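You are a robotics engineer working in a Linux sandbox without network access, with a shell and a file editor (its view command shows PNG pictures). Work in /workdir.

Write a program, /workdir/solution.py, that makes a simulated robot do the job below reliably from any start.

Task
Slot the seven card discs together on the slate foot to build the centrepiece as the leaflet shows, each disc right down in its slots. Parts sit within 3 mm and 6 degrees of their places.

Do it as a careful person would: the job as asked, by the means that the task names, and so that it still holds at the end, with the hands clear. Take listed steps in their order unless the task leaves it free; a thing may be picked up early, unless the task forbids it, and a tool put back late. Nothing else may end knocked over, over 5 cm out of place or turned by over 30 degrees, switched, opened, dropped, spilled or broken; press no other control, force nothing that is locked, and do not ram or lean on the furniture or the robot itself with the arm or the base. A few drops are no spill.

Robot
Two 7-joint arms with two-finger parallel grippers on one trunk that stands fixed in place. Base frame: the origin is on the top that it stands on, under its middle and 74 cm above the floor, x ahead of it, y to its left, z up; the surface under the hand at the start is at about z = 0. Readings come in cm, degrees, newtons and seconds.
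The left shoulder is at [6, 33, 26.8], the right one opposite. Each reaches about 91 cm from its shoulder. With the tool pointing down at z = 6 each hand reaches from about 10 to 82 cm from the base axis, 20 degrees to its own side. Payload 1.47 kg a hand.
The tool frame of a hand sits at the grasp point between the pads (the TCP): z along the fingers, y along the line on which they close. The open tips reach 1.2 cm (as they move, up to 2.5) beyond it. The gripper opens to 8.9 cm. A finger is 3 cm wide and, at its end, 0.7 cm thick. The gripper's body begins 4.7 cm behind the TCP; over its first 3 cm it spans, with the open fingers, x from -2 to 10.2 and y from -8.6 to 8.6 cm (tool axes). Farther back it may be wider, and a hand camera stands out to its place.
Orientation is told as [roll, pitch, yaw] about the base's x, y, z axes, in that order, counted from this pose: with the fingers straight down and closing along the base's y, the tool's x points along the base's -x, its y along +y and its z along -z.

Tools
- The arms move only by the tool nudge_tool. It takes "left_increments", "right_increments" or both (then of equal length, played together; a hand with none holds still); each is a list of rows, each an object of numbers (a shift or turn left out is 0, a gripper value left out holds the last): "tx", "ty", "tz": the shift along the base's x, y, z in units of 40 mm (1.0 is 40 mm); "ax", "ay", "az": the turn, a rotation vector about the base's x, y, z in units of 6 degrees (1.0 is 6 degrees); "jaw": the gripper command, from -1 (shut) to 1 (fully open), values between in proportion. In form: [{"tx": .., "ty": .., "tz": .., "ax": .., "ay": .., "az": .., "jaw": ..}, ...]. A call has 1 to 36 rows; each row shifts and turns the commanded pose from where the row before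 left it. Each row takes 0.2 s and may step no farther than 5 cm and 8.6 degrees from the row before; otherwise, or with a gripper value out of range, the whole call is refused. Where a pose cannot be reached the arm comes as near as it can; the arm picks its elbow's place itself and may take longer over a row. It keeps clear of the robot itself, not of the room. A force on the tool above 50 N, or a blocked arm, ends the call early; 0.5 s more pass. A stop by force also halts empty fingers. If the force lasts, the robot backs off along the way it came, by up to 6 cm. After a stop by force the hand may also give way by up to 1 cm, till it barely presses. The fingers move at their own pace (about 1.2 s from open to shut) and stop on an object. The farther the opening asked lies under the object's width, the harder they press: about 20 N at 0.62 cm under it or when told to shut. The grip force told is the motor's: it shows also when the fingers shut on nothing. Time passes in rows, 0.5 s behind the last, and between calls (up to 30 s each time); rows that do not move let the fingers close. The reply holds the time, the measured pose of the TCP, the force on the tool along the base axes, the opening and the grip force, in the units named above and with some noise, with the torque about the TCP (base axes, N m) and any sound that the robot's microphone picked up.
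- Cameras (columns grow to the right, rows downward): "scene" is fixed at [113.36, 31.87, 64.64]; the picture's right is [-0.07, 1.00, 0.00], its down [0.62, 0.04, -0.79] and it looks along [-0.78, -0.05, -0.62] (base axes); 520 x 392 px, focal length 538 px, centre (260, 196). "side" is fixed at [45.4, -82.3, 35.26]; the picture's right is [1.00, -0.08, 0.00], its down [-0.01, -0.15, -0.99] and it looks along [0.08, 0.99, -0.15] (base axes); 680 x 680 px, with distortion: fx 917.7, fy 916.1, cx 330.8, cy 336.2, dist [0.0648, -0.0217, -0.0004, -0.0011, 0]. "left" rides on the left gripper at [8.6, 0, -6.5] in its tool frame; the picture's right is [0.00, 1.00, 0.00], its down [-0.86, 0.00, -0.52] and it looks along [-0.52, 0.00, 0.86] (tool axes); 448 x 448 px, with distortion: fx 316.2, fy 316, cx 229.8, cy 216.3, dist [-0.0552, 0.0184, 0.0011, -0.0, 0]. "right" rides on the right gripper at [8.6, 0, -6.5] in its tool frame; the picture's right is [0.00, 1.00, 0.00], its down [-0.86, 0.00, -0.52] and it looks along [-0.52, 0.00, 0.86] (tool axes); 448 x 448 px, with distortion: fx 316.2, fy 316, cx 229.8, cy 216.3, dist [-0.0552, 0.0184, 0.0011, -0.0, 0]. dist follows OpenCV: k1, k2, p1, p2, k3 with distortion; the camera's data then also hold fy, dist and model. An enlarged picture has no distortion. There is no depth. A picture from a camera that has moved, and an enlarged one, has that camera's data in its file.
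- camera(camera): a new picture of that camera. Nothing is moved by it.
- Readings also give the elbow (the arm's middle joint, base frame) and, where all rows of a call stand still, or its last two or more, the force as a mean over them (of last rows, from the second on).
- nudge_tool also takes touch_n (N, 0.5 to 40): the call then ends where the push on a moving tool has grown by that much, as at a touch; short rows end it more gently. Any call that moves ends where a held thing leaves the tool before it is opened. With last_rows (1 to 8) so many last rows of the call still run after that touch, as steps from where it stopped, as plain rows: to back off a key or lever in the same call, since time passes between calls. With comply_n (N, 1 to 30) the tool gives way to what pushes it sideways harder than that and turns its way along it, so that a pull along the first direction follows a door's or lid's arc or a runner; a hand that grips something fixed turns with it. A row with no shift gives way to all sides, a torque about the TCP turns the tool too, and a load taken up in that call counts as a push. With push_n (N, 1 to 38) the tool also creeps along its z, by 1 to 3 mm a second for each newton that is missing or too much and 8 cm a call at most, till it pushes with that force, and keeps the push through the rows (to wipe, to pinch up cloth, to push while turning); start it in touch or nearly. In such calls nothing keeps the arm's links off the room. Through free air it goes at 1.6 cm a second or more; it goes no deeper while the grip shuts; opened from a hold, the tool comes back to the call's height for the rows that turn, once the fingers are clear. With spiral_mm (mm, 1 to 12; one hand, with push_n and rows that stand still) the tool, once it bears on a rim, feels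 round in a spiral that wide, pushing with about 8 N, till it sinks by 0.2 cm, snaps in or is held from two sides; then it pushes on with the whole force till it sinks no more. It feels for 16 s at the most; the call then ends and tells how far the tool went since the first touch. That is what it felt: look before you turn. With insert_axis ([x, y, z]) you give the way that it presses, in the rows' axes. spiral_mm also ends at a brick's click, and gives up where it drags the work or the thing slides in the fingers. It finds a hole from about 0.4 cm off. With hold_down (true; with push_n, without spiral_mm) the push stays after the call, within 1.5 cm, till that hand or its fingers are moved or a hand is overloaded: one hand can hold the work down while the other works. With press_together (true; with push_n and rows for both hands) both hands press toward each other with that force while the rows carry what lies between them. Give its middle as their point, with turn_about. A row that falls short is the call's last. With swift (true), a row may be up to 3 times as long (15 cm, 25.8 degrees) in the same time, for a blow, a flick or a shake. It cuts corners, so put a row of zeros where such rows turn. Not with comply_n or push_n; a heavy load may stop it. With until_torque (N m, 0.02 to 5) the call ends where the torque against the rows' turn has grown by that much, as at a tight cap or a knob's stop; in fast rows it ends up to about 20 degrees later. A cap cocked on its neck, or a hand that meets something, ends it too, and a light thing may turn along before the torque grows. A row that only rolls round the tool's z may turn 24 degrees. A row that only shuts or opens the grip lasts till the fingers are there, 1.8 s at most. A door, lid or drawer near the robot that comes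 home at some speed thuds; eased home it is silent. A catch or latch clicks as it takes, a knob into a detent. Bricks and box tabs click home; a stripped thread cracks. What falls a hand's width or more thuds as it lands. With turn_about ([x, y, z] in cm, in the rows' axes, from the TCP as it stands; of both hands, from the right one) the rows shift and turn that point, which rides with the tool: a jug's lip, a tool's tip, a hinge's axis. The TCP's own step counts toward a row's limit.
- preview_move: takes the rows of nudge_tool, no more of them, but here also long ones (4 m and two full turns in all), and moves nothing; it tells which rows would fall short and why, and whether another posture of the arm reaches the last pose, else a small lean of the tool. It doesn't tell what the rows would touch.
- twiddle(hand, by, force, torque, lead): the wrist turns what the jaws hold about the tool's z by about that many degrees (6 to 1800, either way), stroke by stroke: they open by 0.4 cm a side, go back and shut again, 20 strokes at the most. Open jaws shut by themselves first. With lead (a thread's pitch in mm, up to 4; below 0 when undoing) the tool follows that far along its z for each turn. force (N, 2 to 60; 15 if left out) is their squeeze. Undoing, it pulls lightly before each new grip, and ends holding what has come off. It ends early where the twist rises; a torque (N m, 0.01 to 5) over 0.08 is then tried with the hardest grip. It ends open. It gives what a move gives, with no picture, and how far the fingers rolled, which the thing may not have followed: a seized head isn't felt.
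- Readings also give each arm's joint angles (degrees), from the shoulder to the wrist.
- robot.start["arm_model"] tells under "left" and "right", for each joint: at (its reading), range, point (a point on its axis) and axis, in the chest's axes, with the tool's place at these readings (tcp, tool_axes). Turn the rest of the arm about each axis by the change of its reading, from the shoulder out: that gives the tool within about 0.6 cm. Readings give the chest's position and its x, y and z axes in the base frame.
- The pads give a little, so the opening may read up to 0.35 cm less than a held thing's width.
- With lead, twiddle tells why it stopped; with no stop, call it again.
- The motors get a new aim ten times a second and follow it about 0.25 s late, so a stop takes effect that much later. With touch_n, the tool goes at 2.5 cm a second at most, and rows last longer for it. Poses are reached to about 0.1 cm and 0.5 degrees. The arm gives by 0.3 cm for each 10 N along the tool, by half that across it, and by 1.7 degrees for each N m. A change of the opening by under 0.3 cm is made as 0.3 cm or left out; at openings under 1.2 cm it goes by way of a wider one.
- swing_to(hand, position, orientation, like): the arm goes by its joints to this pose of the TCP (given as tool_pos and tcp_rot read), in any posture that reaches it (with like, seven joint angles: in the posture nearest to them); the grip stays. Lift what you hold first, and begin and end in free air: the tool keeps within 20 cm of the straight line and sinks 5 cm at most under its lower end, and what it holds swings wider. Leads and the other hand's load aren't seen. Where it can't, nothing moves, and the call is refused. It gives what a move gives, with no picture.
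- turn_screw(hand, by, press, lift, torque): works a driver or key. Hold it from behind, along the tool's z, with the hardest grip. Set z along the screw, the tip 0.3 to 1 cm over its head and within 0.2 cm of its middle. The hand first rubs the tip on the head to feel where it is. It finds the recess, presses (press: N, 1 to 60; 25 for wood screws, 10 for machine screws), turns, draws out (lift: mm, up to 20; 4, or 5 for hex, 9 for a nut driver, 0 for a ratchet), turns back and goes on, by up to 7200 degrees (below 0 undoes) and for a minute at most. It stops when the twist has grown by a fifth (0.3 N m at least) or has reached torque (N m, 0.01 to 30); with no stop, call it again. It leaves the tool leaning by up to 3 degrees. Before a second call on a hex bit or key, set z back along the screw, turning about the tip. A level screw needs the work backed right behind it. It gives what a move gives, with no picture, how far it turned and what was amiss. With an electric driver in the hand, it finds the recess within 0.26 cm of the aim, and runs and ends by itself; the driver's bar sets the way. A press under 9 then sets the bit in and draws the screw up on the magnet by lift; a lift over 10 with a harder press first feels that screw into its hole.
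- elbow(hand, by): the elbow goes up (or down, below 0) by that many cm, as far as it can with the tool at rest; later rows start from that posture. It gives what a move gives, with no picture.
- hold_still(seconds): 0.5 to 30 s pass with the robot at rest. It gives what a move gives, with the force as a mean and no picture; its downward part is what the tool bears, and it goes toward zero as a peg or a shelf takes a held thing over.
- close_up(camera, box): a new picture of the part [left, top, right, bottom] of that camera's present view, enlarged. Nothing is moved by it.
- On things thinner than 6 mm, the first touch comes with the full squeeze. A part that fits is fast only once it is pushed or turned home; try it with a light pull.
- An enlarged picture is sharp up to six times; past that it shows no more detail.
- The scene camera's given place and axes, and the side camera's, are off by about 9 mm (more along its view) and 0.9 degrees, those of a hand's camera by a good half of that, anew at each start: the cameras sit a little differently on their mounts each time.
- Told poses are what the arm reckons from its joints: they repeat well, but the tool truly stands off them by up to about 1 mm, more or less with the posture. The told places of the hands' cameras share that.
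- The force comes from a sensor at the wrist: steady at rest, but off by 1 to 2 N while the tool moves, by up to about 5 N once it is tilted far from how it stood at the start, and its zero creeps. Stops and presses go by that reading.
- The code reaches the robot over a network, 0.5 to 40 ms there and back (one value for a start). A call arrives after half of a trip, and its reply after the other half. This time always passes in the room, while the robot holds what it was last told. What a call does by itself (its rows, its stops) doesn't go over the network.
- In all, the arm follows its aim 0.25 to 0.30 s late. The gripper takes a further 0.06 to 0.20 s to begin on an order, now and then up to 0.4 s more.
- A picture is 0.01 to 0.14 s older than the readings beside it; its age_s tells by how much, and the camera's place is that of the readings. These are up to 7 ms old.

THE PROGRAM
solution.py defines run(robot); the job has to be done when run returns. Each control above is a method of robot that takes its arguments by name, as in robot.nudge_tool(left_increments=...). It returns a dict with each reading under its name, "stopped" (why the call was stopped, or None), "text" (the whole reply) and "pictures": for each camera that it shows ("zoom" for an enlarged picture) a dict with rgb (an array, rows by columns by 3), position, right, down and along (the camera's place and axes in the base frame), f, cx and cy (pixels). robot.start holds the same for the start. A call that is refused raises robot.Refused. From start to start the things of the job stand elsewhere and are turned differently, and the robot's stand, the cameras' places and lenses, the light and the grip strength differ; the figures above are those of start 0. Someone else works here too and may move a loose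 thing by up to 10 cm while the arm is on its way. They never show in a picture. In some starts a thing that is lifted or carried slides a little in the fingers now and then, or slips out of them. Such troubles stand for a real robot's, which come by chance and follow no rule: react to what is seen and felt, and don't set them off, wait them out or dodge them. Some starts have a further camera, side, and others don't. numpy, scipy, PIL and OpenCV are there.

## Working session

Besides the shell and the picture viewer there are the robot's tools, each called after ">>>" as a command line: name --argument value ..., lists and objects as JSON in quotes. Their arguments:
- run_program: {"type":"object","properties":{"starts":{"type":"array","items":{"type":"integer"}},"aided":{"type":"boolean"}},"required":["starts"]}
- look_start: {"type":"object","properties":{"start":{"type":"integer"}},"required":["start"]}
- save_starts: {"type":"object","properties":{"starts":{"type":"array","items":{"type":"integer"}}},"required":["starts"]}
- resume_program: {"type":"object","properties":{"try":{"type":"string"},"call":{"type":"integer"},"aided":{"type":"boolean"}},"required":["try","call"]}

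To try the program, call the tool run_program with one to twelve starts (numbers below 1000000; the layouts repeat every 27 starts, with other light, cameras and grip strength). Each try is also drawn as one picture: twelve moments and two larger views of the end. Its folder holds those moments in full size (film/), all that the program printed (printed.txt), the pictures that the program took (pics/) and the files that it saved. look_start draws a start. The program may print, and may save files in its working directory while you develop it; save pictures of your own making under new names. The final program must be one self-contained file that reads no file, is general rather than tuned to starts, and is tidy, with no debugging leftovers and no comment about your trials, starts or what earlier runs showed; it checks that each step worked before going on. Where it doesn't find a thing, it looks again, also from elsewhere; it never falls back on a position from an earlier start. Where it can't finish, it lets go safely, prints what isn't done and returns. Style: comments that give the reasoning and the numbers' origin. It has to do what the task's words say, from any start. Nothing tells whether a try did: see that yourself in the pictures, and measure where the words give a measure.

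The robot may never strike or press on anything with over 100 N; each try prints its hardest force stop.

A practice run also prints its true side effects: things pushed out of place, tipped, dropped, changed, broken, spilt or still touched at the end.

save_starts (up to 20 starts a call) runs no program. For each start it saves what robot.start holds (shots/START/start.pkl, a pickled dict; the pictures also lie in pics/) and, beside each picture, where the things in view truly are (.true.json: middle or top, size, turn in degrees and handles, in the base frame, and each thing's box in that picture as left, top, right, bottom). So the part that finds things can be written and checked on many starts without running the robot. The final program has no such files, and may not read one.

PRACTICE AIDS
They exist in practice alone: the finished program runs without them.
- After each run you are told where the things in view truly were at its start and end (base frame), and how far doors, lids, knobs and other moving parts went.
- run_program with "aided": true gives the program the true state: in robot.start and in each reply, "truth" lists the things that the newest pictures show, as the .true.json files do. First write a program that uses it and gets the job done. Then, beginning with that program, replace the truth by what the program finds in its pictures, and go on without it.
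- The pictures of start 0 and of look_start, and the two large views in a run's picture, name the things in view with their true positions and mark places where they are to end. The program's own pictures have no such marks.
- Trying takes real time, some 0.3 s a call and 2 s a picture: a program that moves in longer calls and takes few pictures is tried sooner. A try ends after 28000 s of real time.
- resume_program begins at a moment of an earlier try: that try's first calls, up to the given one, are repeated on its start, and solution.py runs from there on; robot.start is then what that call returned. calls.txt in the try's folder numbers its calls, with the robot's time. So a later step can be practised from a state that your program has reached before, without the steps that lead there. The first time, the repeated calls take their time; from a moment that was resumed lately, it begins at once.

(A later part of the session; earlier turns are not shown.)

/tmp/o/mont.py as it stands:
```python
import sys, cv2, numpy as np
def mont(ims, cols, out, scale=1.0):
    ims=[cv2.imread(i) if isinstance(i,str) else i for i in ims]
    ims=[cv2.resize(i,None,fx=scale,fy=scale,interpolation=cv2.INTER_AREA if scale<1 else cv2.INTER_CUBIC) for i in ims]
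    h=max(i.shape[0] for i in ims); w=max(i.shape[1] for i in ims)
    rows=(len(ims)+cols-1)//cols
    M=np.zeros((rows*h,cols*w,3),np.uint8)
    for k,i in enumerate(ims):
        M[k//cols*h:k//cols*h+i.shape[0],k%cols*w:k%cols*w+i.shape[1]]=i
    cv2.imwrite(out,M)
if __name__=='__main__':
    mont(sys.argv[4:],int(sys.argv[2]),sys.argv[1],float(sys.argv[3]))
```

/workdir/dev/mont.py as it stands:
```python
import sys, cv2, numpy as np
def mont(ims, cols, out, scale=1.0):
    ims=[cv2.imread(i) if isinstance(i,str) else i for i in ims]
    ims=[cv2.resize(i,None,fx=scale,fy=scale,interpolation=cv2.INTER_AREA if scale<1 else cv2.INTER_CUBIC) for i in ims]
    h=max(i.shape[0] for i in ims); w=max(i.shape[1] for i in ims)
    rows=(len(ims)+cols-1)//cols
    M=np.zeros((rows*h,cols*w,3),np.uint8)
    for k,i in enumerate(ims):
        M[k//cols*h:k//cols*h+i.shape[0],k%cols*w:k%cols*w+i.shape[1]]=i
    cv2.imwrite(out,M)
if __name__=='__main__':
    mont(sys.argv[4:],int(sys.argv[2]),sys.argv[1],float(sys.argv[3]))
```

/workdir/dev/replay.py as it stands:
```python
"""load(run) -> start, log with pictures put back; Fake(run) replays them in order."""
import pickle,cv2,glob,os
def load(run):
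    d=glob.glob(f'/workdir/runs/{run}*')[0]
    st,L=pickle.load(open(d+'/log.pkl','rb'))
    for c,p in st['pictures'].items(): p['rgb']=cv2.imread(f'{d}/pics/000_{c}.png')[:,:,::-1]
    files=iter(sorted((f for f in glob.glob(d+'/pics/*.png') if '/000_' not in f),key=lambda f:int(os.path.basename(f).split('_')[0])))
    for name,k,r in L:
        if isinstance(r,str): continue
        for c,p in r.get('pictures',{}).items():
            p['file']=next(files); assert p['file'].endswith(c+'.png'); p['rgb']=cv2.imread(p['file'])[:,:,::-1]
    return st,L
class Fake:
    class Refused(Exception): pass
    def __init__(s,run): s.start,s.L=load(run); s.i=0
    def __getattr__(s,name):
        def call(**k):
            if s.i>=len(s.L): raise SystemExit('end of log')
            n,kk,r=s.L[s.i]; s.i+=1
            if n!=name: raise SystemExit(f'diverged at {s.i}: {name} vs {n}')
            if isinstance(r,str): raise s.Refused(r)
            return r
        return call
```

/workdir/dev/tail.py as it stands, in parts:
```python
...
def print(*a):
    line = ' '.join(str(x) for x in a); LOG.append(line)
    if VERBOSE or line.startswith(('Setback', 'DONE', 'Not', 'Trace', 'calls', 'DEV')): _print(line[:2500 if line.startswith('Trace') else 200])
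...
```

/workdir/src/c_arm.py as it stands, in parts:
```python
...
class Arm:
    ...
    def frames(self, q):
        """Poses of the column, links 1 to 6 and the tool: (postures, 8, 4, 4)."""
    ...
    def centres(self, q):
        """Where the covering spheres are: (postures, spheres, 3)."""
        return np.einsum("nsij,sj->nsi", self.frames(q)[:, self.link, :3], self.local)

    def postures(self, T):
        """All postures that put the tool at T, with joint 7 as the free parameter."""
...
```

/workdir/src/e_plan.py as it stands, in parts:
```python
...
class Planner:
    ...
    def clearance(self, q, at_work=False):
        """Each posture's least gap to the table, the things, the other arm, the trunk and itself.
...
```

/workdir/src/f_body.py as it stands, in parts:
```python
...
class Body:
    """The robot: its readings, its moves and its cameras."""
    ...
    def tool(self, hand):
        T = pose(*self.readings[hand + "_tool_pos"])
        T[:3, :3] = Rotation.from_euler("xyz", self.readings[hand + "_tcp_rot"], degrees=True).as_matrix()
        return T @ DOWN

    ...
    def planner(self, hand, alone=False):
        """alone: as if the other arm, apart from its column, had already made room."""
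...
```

View /workdir/view/m.jpg

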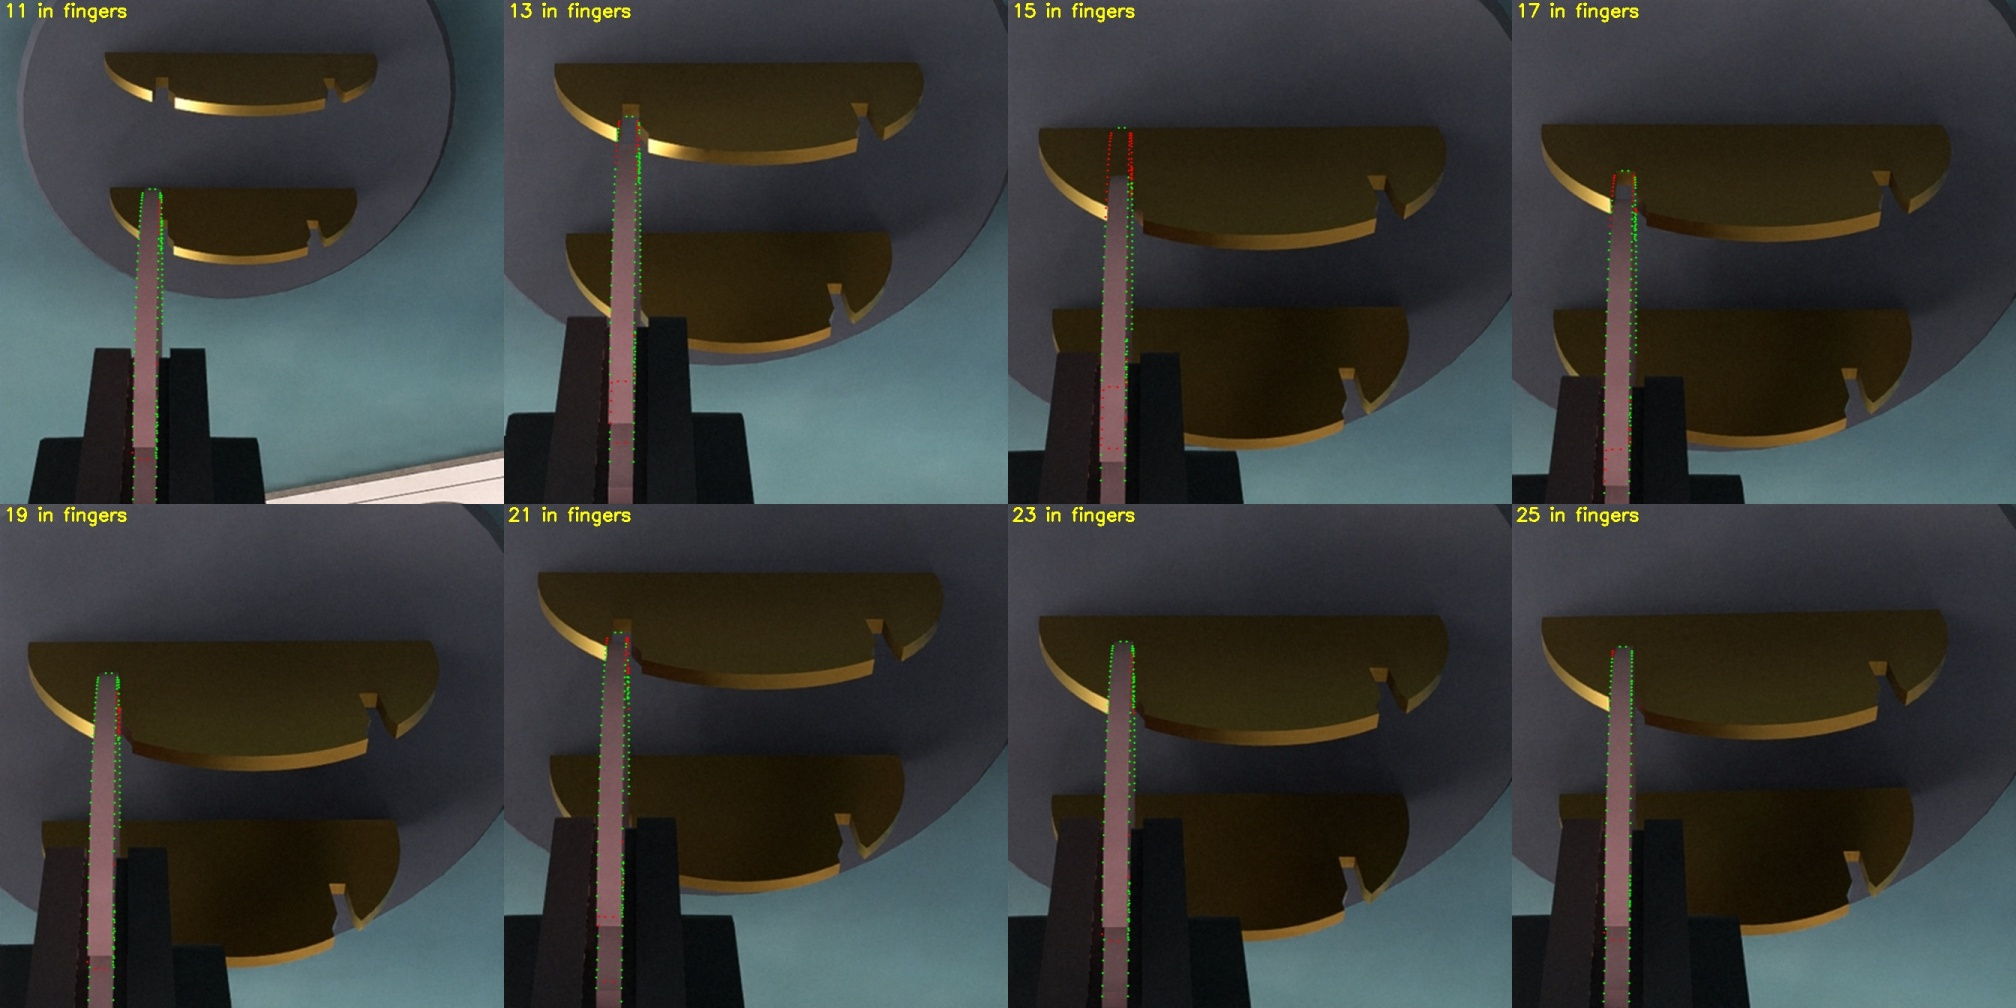

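```bash
cd /workdir; python3 dev/mont.py view/m.jpg 3 1.0 view/dbg_162.jpg view/dbg_182.jpg view/dbg_190.jpg; ls runs/020_start3/pics | grep png | tail -22 | tr '\n' ' '
```

```text
668_zoom.png 671_zoom.png 674_zoom.png 680_zoom.png 683_zoom.png 691_zoom.png 700_zoom.png 703_zoom.png 707_zoom.png 713_zoom.png 717_zoom.png 724_zoom.png 732_zoom.png 735_zoom.png 742_zoom.png 748_zoom.png 752_zoom.png 764_zoom.png 772_zoom.png 775_zoom.png 782_zoom.png 790_zoom.png 
```

View /workdir/view/m.jpg

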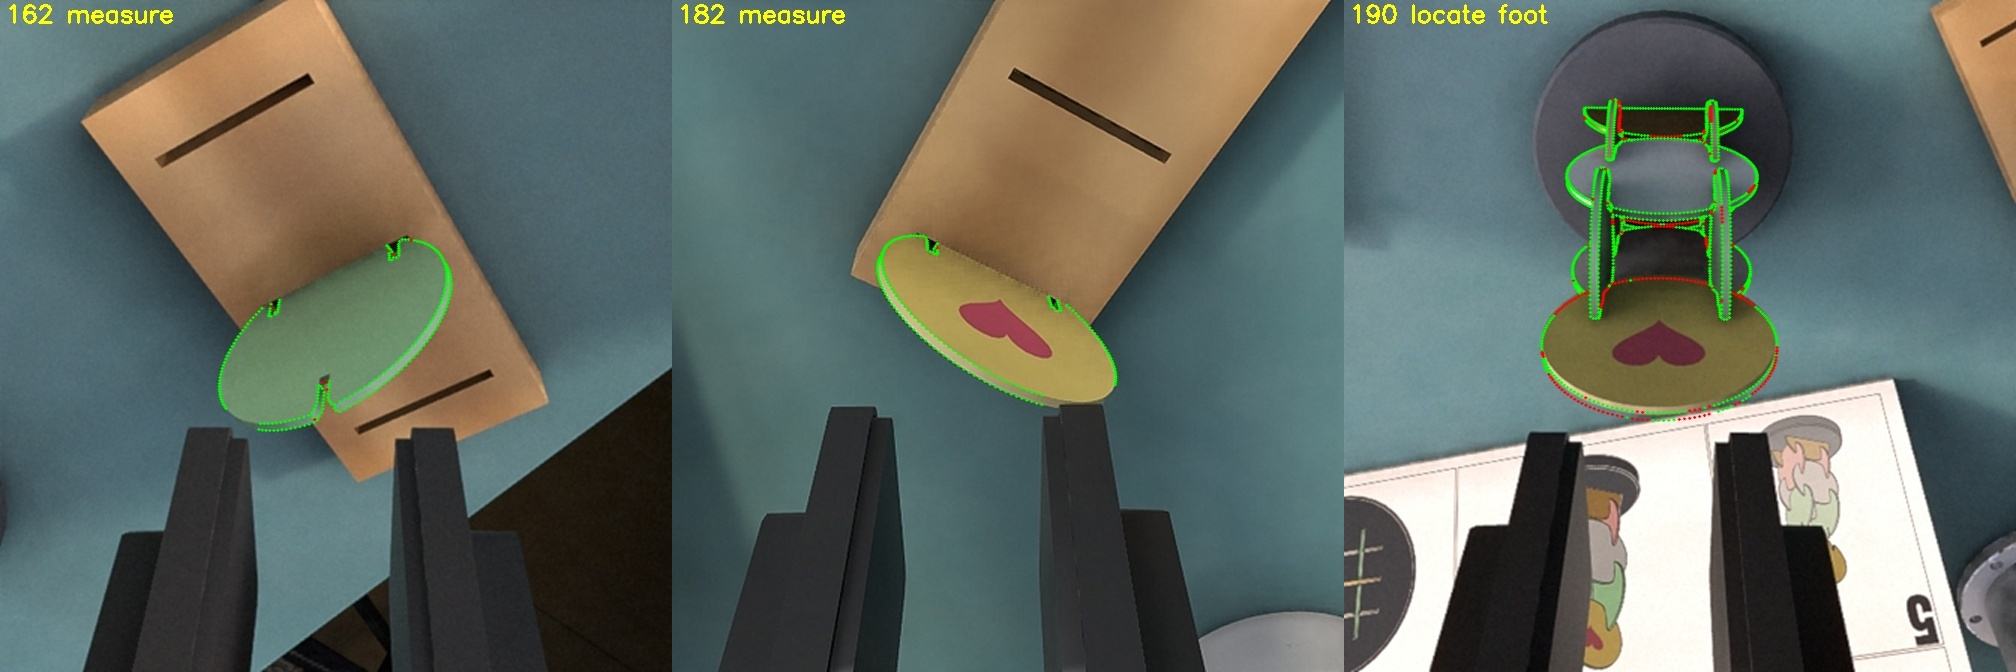

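```bash
cd /workdir; cat > /tmp/a.py <<'E'
import glob
for f in sorted(glob.glob('/workdir/src/*.py'))+['/workdir/dev/common.py','/workdir/dev/replay.py']: exec(open(f).read())
st,L=load('020_start3')
class R: pass
r=R(); r.start=st; b=Body(r,[]); arm=b.arms['right']
print(arm.low,arm.high)
for i in (391,475,504,505):
    print(i,'from',L[i-2][2]['right_joint angles'],'like',np.round(L[i-1][1]['like']),'got',L[i-1][2]['right_joint angles'], L[i-2][2]['time'],L[i-1][2]['time'])
    print(L[i-1][2]['text'].split('chest axes')[1][80:600])
    b.readings.update(L[i-1][2]); p=b.planner('right')
    print(p.clearance(np.array([L[i-1][1]['like'],L[i-1][2]['right_joint angles']])))
q=arm.postures(arm.tool(np.array(L[504][1]['like'])))
print(q[::25].round())
E
python3 /tmp/a.py
```

```text
[-175. -116. -175.   -3. -175.  -95. -175.] [175. 118. 175. 181. 175. 178. 175.]
391 from [63.4, 24.0, 2.5, 100.4, -1.3, 55.3, 16.1] like [38. 27.  1. 94. 52. 68. 96.] got [55.3, 37.9, -0.5, 75.3, 12.8, 83.1, 66.0] 518.8 520.8
ed (right hand): the held thing left the tool; the commanded pose is now the measured one
[14.442  6.367]
475 from [61.5, 26.2, 0.8, 102.4, -0.5, 51.4, 25.4] like [ 59.  19.  -0. 145.   4. -61.  -2.] got [69.7, 25.2, -7.7, 111.3, -8.3, 24.7, 25.8] 646.8 648.5
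held thing left the tool; the commanded pose is now the measured one
[9.89  3.924]
504 from [58.5, 33.6, 3.2, 88.6, -4.8, 55.8, -111.3] like [ 59.  22.   0. 108.  -4.  14. -59.] got [59.8, 22.4, 0.0, 108.3, -4.1, 13.7, -58.9] 689.3 691.2

[13.142 13.138]
505 from [59.8, 22.4, 0.0, 108.3, -4.1, 13.7, -58.9] like [ 58.  29.   0. 145.  -6. -78.  20.] got [-6.5, 80.8, 81.2, 145.8, -0.5, -74.6, -59.3] 691.2 694.5

[7.201 8.512]
[[  -7.  115.   97.  146.    3.  -75.  -98.]
 [  -8.  104.   91.  146.    2.  -75.  -85.]
 [  -8.   92.   86.  146.    1.  -74.  -72.]
 [  -7.   81.   81.  146.   -0.  -74.  -60.]
 [  -4.   70.   76.  146.   -2.  -75.  -48.]
 [  -1.   60.   69.  146.   -3.  -75.  -35.]
 [   5.   50.   61.  146.   -4.  -76.  -22.]
 [  14.   40.   49.  145.   -5.  -76.  -10.]
 [  29.   33.   33.  145.   -5.  -77.    2.]
 [  50.   29.    9.  145.   -6.  -78.   15.]
 [  73.   30.  -16.  144.   -6.  -79.   28.]
 [  92.   35.  -38.  144.   -5.  -80.   40.]
 [ 105.   43.  -53.  144.   -5.  -81.   52.]
 [ 113.   53.  -63.  144.   -4.  -82.   65.]
 [ 118.   64.  -71.  143.   -3.  -82.   78.]
 [ 121.   75.  -78.  143.   -2.  -83.   90.]
 [ 123.   86.  -84.  143.   -1.  -83.  102.]
 [ 124.   98.  -89.  143.   -0.  -83.  115.]
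 [ 124.  109.  -94.  143.    1.  -83.  128.]
 [ 172. -100.  -90.  146.    2.  -75.  -82.]
 [-168.  -42. -128.  145.   -5.  -76.  -12.]
 [-155.  -34. -144.  145.   -5.  -77.    0.]
 [-135.  -29. -165.  145.   -6.  -78.   12.]
 [ -99.  -31.  154.  144.   -6.  -79.   32.]
 [ -82.  -38.  136.  144.   -5.  -80.   45.]
 [ -71.  -47.  123.  144.   -5.  -81.   58.]
 [ -65.  -57.  113.  144.   -4.  -82.   70.]
 [ -60.  -68.  106.  143.   -3.  -83.   82.]
 [ -58.  -79.  100.  143.   -2.  -83.   95.]
 [ -56.  -91.   94.  143.   -1.  -83.  108.]
 [ -56. -102.   89.  143.    0.  -83.  120.]]
```

```bash
cd /workdir; cat > /tmp/a.py <<'E'
import glob
for f in sorted(glob.glob('/workdir/src/*.py'))+['/workdir/dev/common.py','/workdir/dev/replay.py']: exec(open(f).read())
st,L=load('020_start3')
class R: pass
r=R(); r.start=st; b=Body(r,[]); arm=b.arms['right']
def pairs(q):
    c=arm.centres(q)[0]; g=cdist(c,c)-np.add.outer(arm.radii,arm.radii)
    return {(a,bb):round(g[np.ix_(arm.link==a,arm.link==bb)].min(),1) for a,bb in [(7,0),(7,2),(7,3),(7,4),(7,5),(6,2),(6,3),(6,4),(5,2),(4,2),(4,1),(4,0)]}
for i in (391,475,505):
    q0=np.array(L[i-2][2]['right_joint angles']); like=np.array(L[i-1][1]['like']); got=np.array(L[i-1][2]['right_joint angles'])
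    print(i,'like',pairs(like)); print('   got',pairs(got))
    Q=arm.postures(arm.tool(like)); d=Q-q0; s=((got-q0)@d.T)/np.sum(d*d,1); res=np.abs(q0+s[:,None]*d-got).max(1); k=res.argmin(); print('   best line',Q[k].round(),s[k].round(2),res[k].round(1),pairs(Q[k]))
    P=arm.frames(np.linspace(q0,like,11))[:,7,:3,3]; print(P.round(1).tolist())
E
python3 /tmp/a.py
```

```text
391 like {(7, 0): np.float64(47.1), (7, 2): np.float64(42.7), (7, 3): np.float64(36.3), (7, 4): np.float64(16.6), (7, 5): np.float64(5.3), (6, 2): np.float64(33.6), (6, 3): np.float64(25.6), (6, 4): np.float64(4.5), (5, 2): np.float64(25.4), (4, 2): np.float64(3.4), (4, 1): np.float64(20.4), (4, 0): np.float64(29.7)}
   got {(7, 0): np.float64(45.2), (7, 2): np.float64(38.7), (7, 3): np.float64(32.5), (7, 4): np.float64(15.4), (7, 5): np.float64(5.3), (6, 2): np.float64(35.7), (6, 3): np.float64(25.6), (6, 4): np.float64(4.5), (5, 2): np.float64(27.2), (4, 2): np.float64(3.4), (4, 1): np.float64(20.4), (4, 0): np.float64(28.7)}
   best line [ 55.  29. -20.  93.  61.  74.  92.] 0.52 21.3 {(7, 0): np.float64(47.1), (7, 2): np.float64(42.0), (7, 3): np.float64(35.8), (7, 4): np.float64(16.2), (7, 5): np.float64(5.3), (6, 2): np.float64(33.7), (6, 3): np.float64(25.6), (6, 4): np.float64(4.5), (5, 2): np.float64(25.5), (4, 2): np.float64(3.4), (4, 1): np.float64(20.4), (4, 0): np.float64(29.9)}
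[[29.6, 19.0, 13.8], [30.6, 18.4, 13.9], [31.5, 17.9, 14.0], [32.4, 17.6, 14.4], [33.4, 17.3, 14.8], [34.5, 17.2, 15.4], [35.7, 17.1, 16.2], [37.0, 17.0, 17.1], [38.4, 17.0, 18.1], [40.0, 16.9, 19.3], [41.8, 16.8, 20.7]]
475 like {(7, 0): np.float64(35.5), (7, 2): np.float64(32.0), (7, 3): np.float64(29.3), (7, 4): np.float64(8.7), (7, 5): np.float64(4.9), (6, 2): np.float64(21.4), (6, 3): np.float64(20.3), (6, 4): np.float64(-1.2), (5, 2): np.float64(17.0), (4, 2): np.float64(3.4), (4, 1): np.float64(19.1), (4, 0): np.float64(24.2)}
   got {(7, 0): np.float64(46.5), (7, 2): np.float64(43.6), (7, 3): np.float64(38.7), (7, 4): np.float64(17.5), (7, 5): np.float64(5.3), (6, 2): np.float64(31.0), (6, 3): np.float64(25.6), (6, 4): np.float64(4.5), (5, 2): np.float64(23.1), (4, 2): np.float64(3.4), (4, 1): np.float64(20.4), (4, 0): np.float64(30.0)}
   best line [120.  48. -75. 144. -13. -65.  50.] 0.18 5.5 {(7, 0): np.float64(35.5), (7, 2): np.float64(31.5), (7, 3): np.float64(28.5), (7, 4): np.float64(8.2), (7, 5): np.float64(4.6), (6, 2): np.float64(21.4), (6, 3): np.float64(20.0), (6, 4): np.float64(-1.6), (5, 2): np.float64(17.5), (4, 2): np.float64(3.4), (4, 1): np.float64(19.3), (4, 0): np.float64(24.1)}
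[[32.5, 17.3, 10.8], [33.6, 18.9, 10.3], [34.6, 20.2, 10.4], [35.5, 21.2, 10.9], [36.3, 21.7, 11.9], [36.9, 21.8, 13.2], [37.3, 21.5, 15.0], [37.5, 20.6, 17.0], [37.5, 19.3, 19.2], [37.1, 17.6, 21.7], [36.5, 15.3, 24.2]]
505 like {(7, 0): np.float64(32.8), (7, 2): np.float64(28.8), (7, 3): np.float64(25.5), (7, 4): np.float64(5.6), (7, 5): np.float64(3.5), (6, 2): np.float64(19.2), (6, 3): np.float64(18.8), (6, 4): np.float64(-2.7), (5, 2): np.float64(17.1), (4, 2): np.float64(3.4), (4, 1): np.float64(19.2), (4, 0): np.float64(22.7)}
   got {(7, 0): np.float64(32.9), (7, 2): np.float64(24.2), (7, 3): np.float64(26.4), (7, 4): np.float64(6.3), (7, 5): np.float64(3.8), (6, 2): np.float64(13.5), (6, 3): np.float64(19.1), (6, 4): np.float64(-2.5), (5, 2): np.float64(11.1), (4, 2): np.float64(3.4), (4, 1): np.float64(18.9), (4, 0): np.float64(20.1)}
   best line [ -7.  81.  81. 146.  -1. -74. -60.] 1.0 0.3 {(7, 0): np.float64(32.8), (7, 2): np.float64(24.1), (7, 3): np.float64(26.5), (7, 4): np.float64(6.3), (7, 5): np.float64(3.8), (6, 2): np.float64(13.4), (6, 3): np.float64(19.1), (6, 4): np.float64(-2.5), (5, 2): np.float64(11.0), (4, 2): np.float64(3.4), (4, 1): np.float64(18.8), (4, 0): np.float64(20.0)}
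[[39.9, 25.5, 19.8], [39.9, 25.7, 19.2], [39.7, 25.7, 18.8], [39.4, 25.4, 18.6], [38.9, 24.8, 18.6], [38.2, 24.0, 18.8], [37.4, 22.8, 19.2], [36.5, 21.4, 19.7], [35.5, 19.7, 20.5], [34.3, 17.7, 21.4], [33.0, 15.5, 22.4]]
```

```bash
cd /workdir && ls src dev && wc -l src/*.py && cat src/a_head.py src/b_*.py
```

```text
dev:
aid.py
bot1.py
calls.py
common.py
ds1.py
held.pkl
k0.py
kin.py
lay.py
lib0.py
ls.py
mk.sh
mont.py
replay.py
rp.py
slips.py
t1.py
t10.py
t11.py
t12.py
t13.py
t14.py
t15.py
t2.py
t3.py
t4.py
t5.py
t6.py
t7.py
t8.py
t9.py
tail.py
x1.py
x2.py
x3.py

src:
a_head.py
b_shapes.py
c_arm.py
d_fit.py
e_plan.py
f_body.py
g_find.py
h_measure.py
i_holds.py
j_job.py
    94 src/a_head.py
   253 src/b_shapes.py
   124 src/c_arm.py
   200 src/d_fit.py
   146 src/e_plan.py
   276 src/f_body.py
   223 src/g_find.py
   101 src/h_measure.py
   139 src/i_holds.py
   537 src/j_job.py
  2093 total
"""Build the slotted-disc centrepiece on its slate foot.

Lengths are in cm, angles in degrees, poses are 4x4 matrices in the robot's base frame.
"""
import contextlib
import heapq
import itertools
import math
from collections import namedtuple

import cv2
import numpy as np
from scipy.optimize import least_squares, linear_sum_assignment
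from scipy.spatial import ConvexHull
from scipy.spatial.distance import cdist
from scipy.spatial.transform import Rotation

HANDS = ("left", "right")
RANDOM = np.random.default_rng(0)


class Trouble(Exception):
    """A step that did not work out."""


class NoWay(Trouble):
    """An arm cannot get to where it is wanted."""


class Bump(Trouble):
    """An arm has met something where the way should have been clear."""


class Missing(Trouble):
    """A thing is not where it was last seen."""

    def __init__(self, thing):
        super().__init__(f"the {thing.name} is not where it was")
        self.thing = thing


class Astray(Trouble):
    """A disc is neither in its rack, nor in the fingers, nor in its seat."""

    def __init__(self, disc, near, how):
        super().__init__(f"a {disc.colour} disc {how}")
        self.disc, self.near = disc, near


# ---------------------------------------------------------------- poses

def pose(x=0.0, y=0.0, z=0.0, yaw=0.0, spin=0.0, lean=0.0):
    """A shift, then turns about z (yaw), the new x (lean) and the new y (spin)."""
    T = np.eye(4)
    T[:3, :3] = Rotation.from_euler("ZXY", [yaw, lean, spin], degrees=True).as_matrix()
    T[:3, 3] = x, y, z
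    return T


def angles(T):
    """The yaw, spin and lean of a pose."""
    yaw, lean, spin = Rotation.from_matrix(T[:3, :3]).as_euler("ZXY", degrees=True)
    return yaw, spin, lean


def twist(v):
    """The pose for a shift v[:3] and a rotation vector v[3:]."""
    T = np.eye(4)
    T[:3, :3] = cv2.Rodrigues(np.radians(np.asarray(v[3:], float)))[0]
    T[:3, 3] = v[:3]
    return T


def rotvec(R):
    return Rotation.from_matrix(R[:3, :3]).as_rotvec(degrees=True)


def inv(T):
    return np.linalg.inv(T)


def carry(T, points):
    return np.asarray(points, float) @ T[:3, :3].T + T[:3, 3]


def unit(v):
    return v / np.maximum(np.linalg.norm(v, axis=-1, keepdims=True), 1e-12)


def wrap(angle, period=360.0):
    return (angle + period / 2) % period - period / 2


DOWN = np.diag([-1.0, 1.0, -1.0, 1.0])      # the tool's axes at roll = pitch = yaw = 0


# ---------------------------------------------------------------- the parts' shapes

# Sizes of the kit, measured in enlarged pictures.
RADIUS, THICK = 3.5, 0.25       # a disc; the foot's two brass fins are halves of one
HALF_SPAN = 2.0                 # a slot's distance from the disc's upright middle line
SLOT_HALF, SLOT_DEPTH = 0.15, 1.07
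FLARE_HALF, FLARE_DEPTH = 0.30, 0.33
FOOT_RADIUS, FOOT_TOP = 6.0, 2.0
RACK_WIDTH, RACK_TOP, RACK_PITCH, RACK_END = 7.0, 1.6, 5.5, 2.0
RACK_DISC_Z = 4.2               # height of a disc's middle while it stands in a rack


class Plate:
    """An outline in the x-z plane, anticlockwise, made thick along y."""

    def __init__(self, outline, thick, spacing=0.12):
        self.half = thick / 2
        a = np.array(outline, float)
        step = np.roll(a, -1, 0) - a
        ahead = np.insert(unit(step), 1, 0, axis=1)
        across = np.array([0.0, 1.0, 0.0])
        outward = np.cross(across, ahead)
        edges = []              # point, direction, the two faces that meet there, whether they form a corner
        for i, (x, z) in enumerate(a):
            count = max(1, round(math.hypot(*step[i]) / spacing))
            for s, side in itertools.product((np.arange(count) + 0.5) / count, (-1, 1)):
                point = x + s * step[i, 0], side * self.half, z + s * step[i, 1]
                edges.append((point, ahead[i], side * across, outward[i], True))
            count = max(2, round(thick / spacing))
            for s in (np.arange(count) + 1.0) / (count + 1) - 0.5:
                edges.append(((x, s * thick, z), across, outward[i - 1], outward[i], outward[i - 1] @ outward[i] < 0.9))
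        self.points, self.directions, self.face_a, self.face_b, self.sharp = (np.array(e) for e in zip(*edges))
        self.low, self.high = np.insert(a.min(0), 1, -self.half), np.insert(a.max(0), 1, self.half)
        self.cell = np.ptp(a, axis=0).max() / 700
        self.solid = np.zeros((702, 702), np.uint8)
        cv2.fillPoly(self.solid, [np.rint((a - a.min(0)) / self.cell).astype(np.int32)], 1)
        self.solid = cv2.erode(self.solid, np.ones((3, 3)))

    def hides(self, eye, points):
        """Which points lie behind this plate as seen from the eye (all in the plate's frame)."""
        ray = points - eye
        ray[np.abs(ray) < 1e-9] = 1e-9
        ends = (self.low + 0.005 - eye) / ray, (self.high - 0.005 - eye) / ray
        enter = np.maximum(np.minimum(*ends).max(1), 0)
        leave = np.minimum(np.maximum(*ends).min(1), 1 - 0.03 / np.linalg.norm(ray, axis=1))
        hidden = enter < leave
        t = np.linspace(enter[hidden], leave[hidden], 9)
        at = np.rint((eye + t[..., None] * ray[hidden] - self.low) / self.cell).astype(int)
        hidden[hidden] = self.solid[at[..., 2], at[..., 0]].any(0)
        return hidden

    def showing(self, eye):
        """Which edge points lie on an outline or on a corner that faces the eye."""
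        a, b = (np.sum((eye - self.points) * face, 1) > 0 for face in (self.face_a, self.face_b))
        return (a != b) | (a & self.sharp)


def rim(x):
    """Height of a disc's rim above its middle at x."""
    return math.sqrt(RADIUS ** 2 - x * x)


def half_outline(slots):
    """The upper half of a disc, from right to left, with a flared slot at each x in slots."""
    def arc(x0, x1):
        a0, a1 = math.acos(x0 / RADIUS), math.acos(x1 / RADIUS)
        return [(RADIUS * math.cos(a), RADIUS * math.sin(a)) for a in np.linspace(a0, a1, 2 + int((a1 - a0) / 0.04))]

    points, start = [], RADIUS
    for x in sorted(slots, reverse=True):
        neck = rim(x) - FLARE_DEPTH
        walls = []
        for side in (1, -1):
            wall = [(x + side * SLOT_HALF, rim(x) - SLOT_DEPTH), (x + side * SLOT_HALF, neck)]
            # The flare widens until it meets the rim, or else goes on straight up to it.
            flare = np.linspace(wall[1], (x + side * FLARE_HALF, rim(x)), 60)
            end_x, end_z = flare[np.hypot(*flare.T) < RADIUS][-1]
            if rim(end_x) - end_z > 0.02:
                wall.append((end_x, end_z))
            walls.append(wall + [(end_x, rim(end_x))])
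        points += arc(start, walls[0][-1][0])[:-1] + walls[0][::-1] + walls[1][:-1]
        start = walls[1][-1][0]
    return points + arc(start, -RADIUS)


def disc_plate(top_slots):
    lower = [(-x, -z) for x, z in half_outline((-HALF_SPAN, HALF_SPAN))]
    return Plate(half_outline(top_slots)[:-1] + lower[:-1], THICK)


def box_plate(x0, x1, z0, z1, thick, spacing=0.3):
    return Plate([(x0, z0), (x1, z0), (x1, z1), (x0, z1)], thick, spacing)


def round_plate(radius, thick, spacing):
    a = np.linspace(0, 2 * math.pi, round(2 * math.pi * radius / spacing), endpoint=False)
    return Plate(radius * np.c_[np.cos(a), np.sin(a)], thick, spacing)


PAIR = (-HALF_SPAN, HALF_SPAN)
DISC = {"pink": disc_plate(PAIR), "grey": disc_plate(PAIR), "green": disc_plate((0.0,)), "gold": disc_plate(())}
FIN = Plate(half_outline(PAIR), THICK)
BLANK = round_plate(RADIUS, THICK, 0.14)        # a disc without slots, for when its spin is not known
SLATE = round_plate(FOOT_RADIUS, FOOT_TOP, 0.6)

LEVELS = ("pink", "pink", "grey", "grey", "green", "green", "gold")      # the leaflet's order
LEAFLET_WIDTH, LEAFLET_TOP = 42.0, 26.5
LEAFLET_FRONT, LEAFLET_RIDGE, LEAFLET_BACK = -9.65, 3.75, 9.65          # along its y; it faces -y


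def root(x):
    """How far from a disc's middle the slot at x ends."""
    return rim(x) - SLOT_DEPTH


def seats():
    """Where the discs belong, in the foot's frame: each level across the last, root on root."""
    found, z = [], FOOT_TOP
    for level in range(3):
        z += 2 * root(HALF_SPAN)
        found += [pose(z=z, yaw=90 * (level + 1)) @ pose(y=side) for side in PAIR]
    return found + [pose(z=z + root(0) + root(HALF_SPAN))]


def symmetries(colour):
    """The turns that leave a disc as it was; pink and grey ones are slotted alike above and below."""
    flips = [pose(), pose(yaw=180)]
    return flips + [flip @ pose(spin=180) for flip in flips if colour in ("pink", "grey")]


# A solid is a pose with half sizes: three for a box, or radius and half thickness for a cylinder along y.
DISC_SOLID = (RADIUS, THICK / 2)


def distance(points, solids):
    """How far points lie from the nearest solid; below 0 inside one."""
    found = np.full(points.shape[:-1], np.inf)
    for T, half in solids:
        offsets = np.abs((points - T[:3, 3]) @ T[:3, :3])
        if len(half) == 2:
            offsets = np.stack([np.hypot(offsets[..., 0], offsets[..., 2]), offsets[..., 1]], axis=-1)
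        beyond = offsets - half
        found = np.minimum(found, np.linalg.norm(np.maximum(beyond, 0), axis=-1) + np.minimum(beyond.max(-1), 0))
    return found


def ring(radius, count, y=0.0):
    """Points on a circle about y."""
    a = np.arange(count) * 2 * math.pi / count
    return np.c_[radius * np.sin(a), np.full(count, y), radius * np.cos(a)]


def corners(solids):
    """Points that span the solids."""
    signs = np.array(list(itertools.product((-1, 1), repeat=3)))
    return np.vstack([carry(T, signs * half if len(half) == 3 else np.vstack([ring(half[0], 20, y) for y in (-half[1], half[1])]))
                      for T, half in solids])


class Part:
    """A plate that belongs to a thing."""

    def __init__(self, plate, place, colour=None):
        self.plate, self.place, self.colour = plate, place, colour


class Thing:
    """Something that stands on the table; T is its pose, or None while that is not known."""

    def __init__(self, name, parts, bodies=(), screens=()):
        self.name, self.parts, self.T = name, parts, None
        self.bodies = bodies        # (place, half sizes, paint) of the solids that are no discs
        self.screens = screens      # parts that hide others, but whose own edges are too faint to go by

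    def laid_out(self, T=None):
        return [(part.plate, (self.T if T is None else T) @ part.place) for part in self.parts]

    def plates(self, without=None):
        return [(part.plate, self.T @ part.place) for part in (*self.parts, *self.screens) if part is not without]

    def discs(self):
        return [part for part in self.parts if part.colour]

    def painted_solids(self, T=None, without=None):
        own = [*self.bodies, *((disc.place, DISC_SOLID, disc.colour) for disc in self.discs() if disc is not without)]
        return [((self.T if T is None else T) @ place, half, paint) for place, half, paint in own]

    def solids(self, T=None, without=None):
        return [solid[:2] for solid in self.painted_solids(T, without)]


class Tower(Thing):
    """The foot and the discs that are on it so far."""

    def __init__(self):
        fins = [Part(FIN, pose(y=side, z=FOOT_TOP)) for side in PAIR]
        slate = Part(SLATE, pose(z=FOOT_TOP / 2, lean=90))
        bodies = [(fin.place, DISC_SOLID, "brass") for fin in fins] + [(slate.place, (FOOT_RADIUS, FOOT_TOP / 2), "slate")]
        super().__init__("foot", fins, bodies, [slate])

    def top(self):
        return self.parts[-1].place[2, 3] + RADIUS

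    def free_seats(self):
        """The empty seats of the lowest level that has any."""
        empty = [seat for seat in seats() if all(np.linalg.norm((seat - part.place)[:3, 3]) > 1 for part in self.parts)]
        return [seat for seat in empty if seat[2, 3] < empty[0][2, 3] + 1]

    def bearers(self, seat):
        """The two parts that a seat rests on."""
        return [part for part in self.parts if part.place[2, 3] < seat[2, 3] - 1][-2:]


class Rack(Thing):
    """A board with a row of grooves, along its y, for the discs."""

    def __init__(self, count):
        self.length = RACK_PITCH * (count - 1) + 2 * RACK_END
        board = Part(box_plate(-RACK_WIDTH / 2, RACK_WIDTH / 2, 0, RACK_TOP, self.length), pose())
        # Until their colours are known the discs are taken as plain ones.
        discs = [Part(DISC["gold"], pose(y=RACK_PITCH * (i - (count - 1) / 2), z=RACK_DISC_Z), "gold") for i in range(count)]
        super().__init__(f"rack for {count}", [board] + discs,
                         [(pose(z=RACK_TOP / 2), (RACK_WIDTH / 2, self.length / 2, RACK_TOP / 2), "wood")])


class Leaflet(Thing):
    """A card folded like a tent."""

    def __init__(self):
        side = [(LEAFLET_FRONT, 0), (LEAFLET_BACK, 0), (LEAFLET_RIDGE, LEAFLET_TOP)]
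        # Two panels, each taken 2 cm thicker and larger than it is, as its place is only known roughly.
        panels = [(pose(y=(foot + LEAFLET_RIDGE) / 2, z=LEAFLET_TOP / 2,
                        lean=math.degrees(math.atan2(foot - LEAFLET_RIDGE, LEAFLET_TOP))),
                   (LEAFLET_WIDTH / 2 + 1, 1, math.hypot(foot - LEAFLET_RIDGE, LEAFLET_TOP) / 2 + 1), "paper")
                  for foot in (LEAFLET_FRONT, LEAFLET_BACK)]
        super().__init__("leaflet", [Part(Plate(side, LEAFLET_WIDTH, 1.0), pose(yaw=90))], panels)


class Stray(Thing):
    """A disc that has got loose; it may lie, lean or stand anyhow."""

    def __init__(self, disc, near):
        disc.place = pose()
        super().__init__(f"loose {disc.colour} disc", [disc])
        self.near = near            # where it was last known to be


def seated(disc, offset):
    """Whether a disc's pose in a seat's frame is within the task's 3 mm and 6 degrees, less what pictures may be off."""
    turned = min(np.linalg.norm(rotvec(offset @ same)) for same in symmetries(disc.colour))
    return np.linalg.norm(offset[:3, 3]) < 0.25 and turned < 5
```

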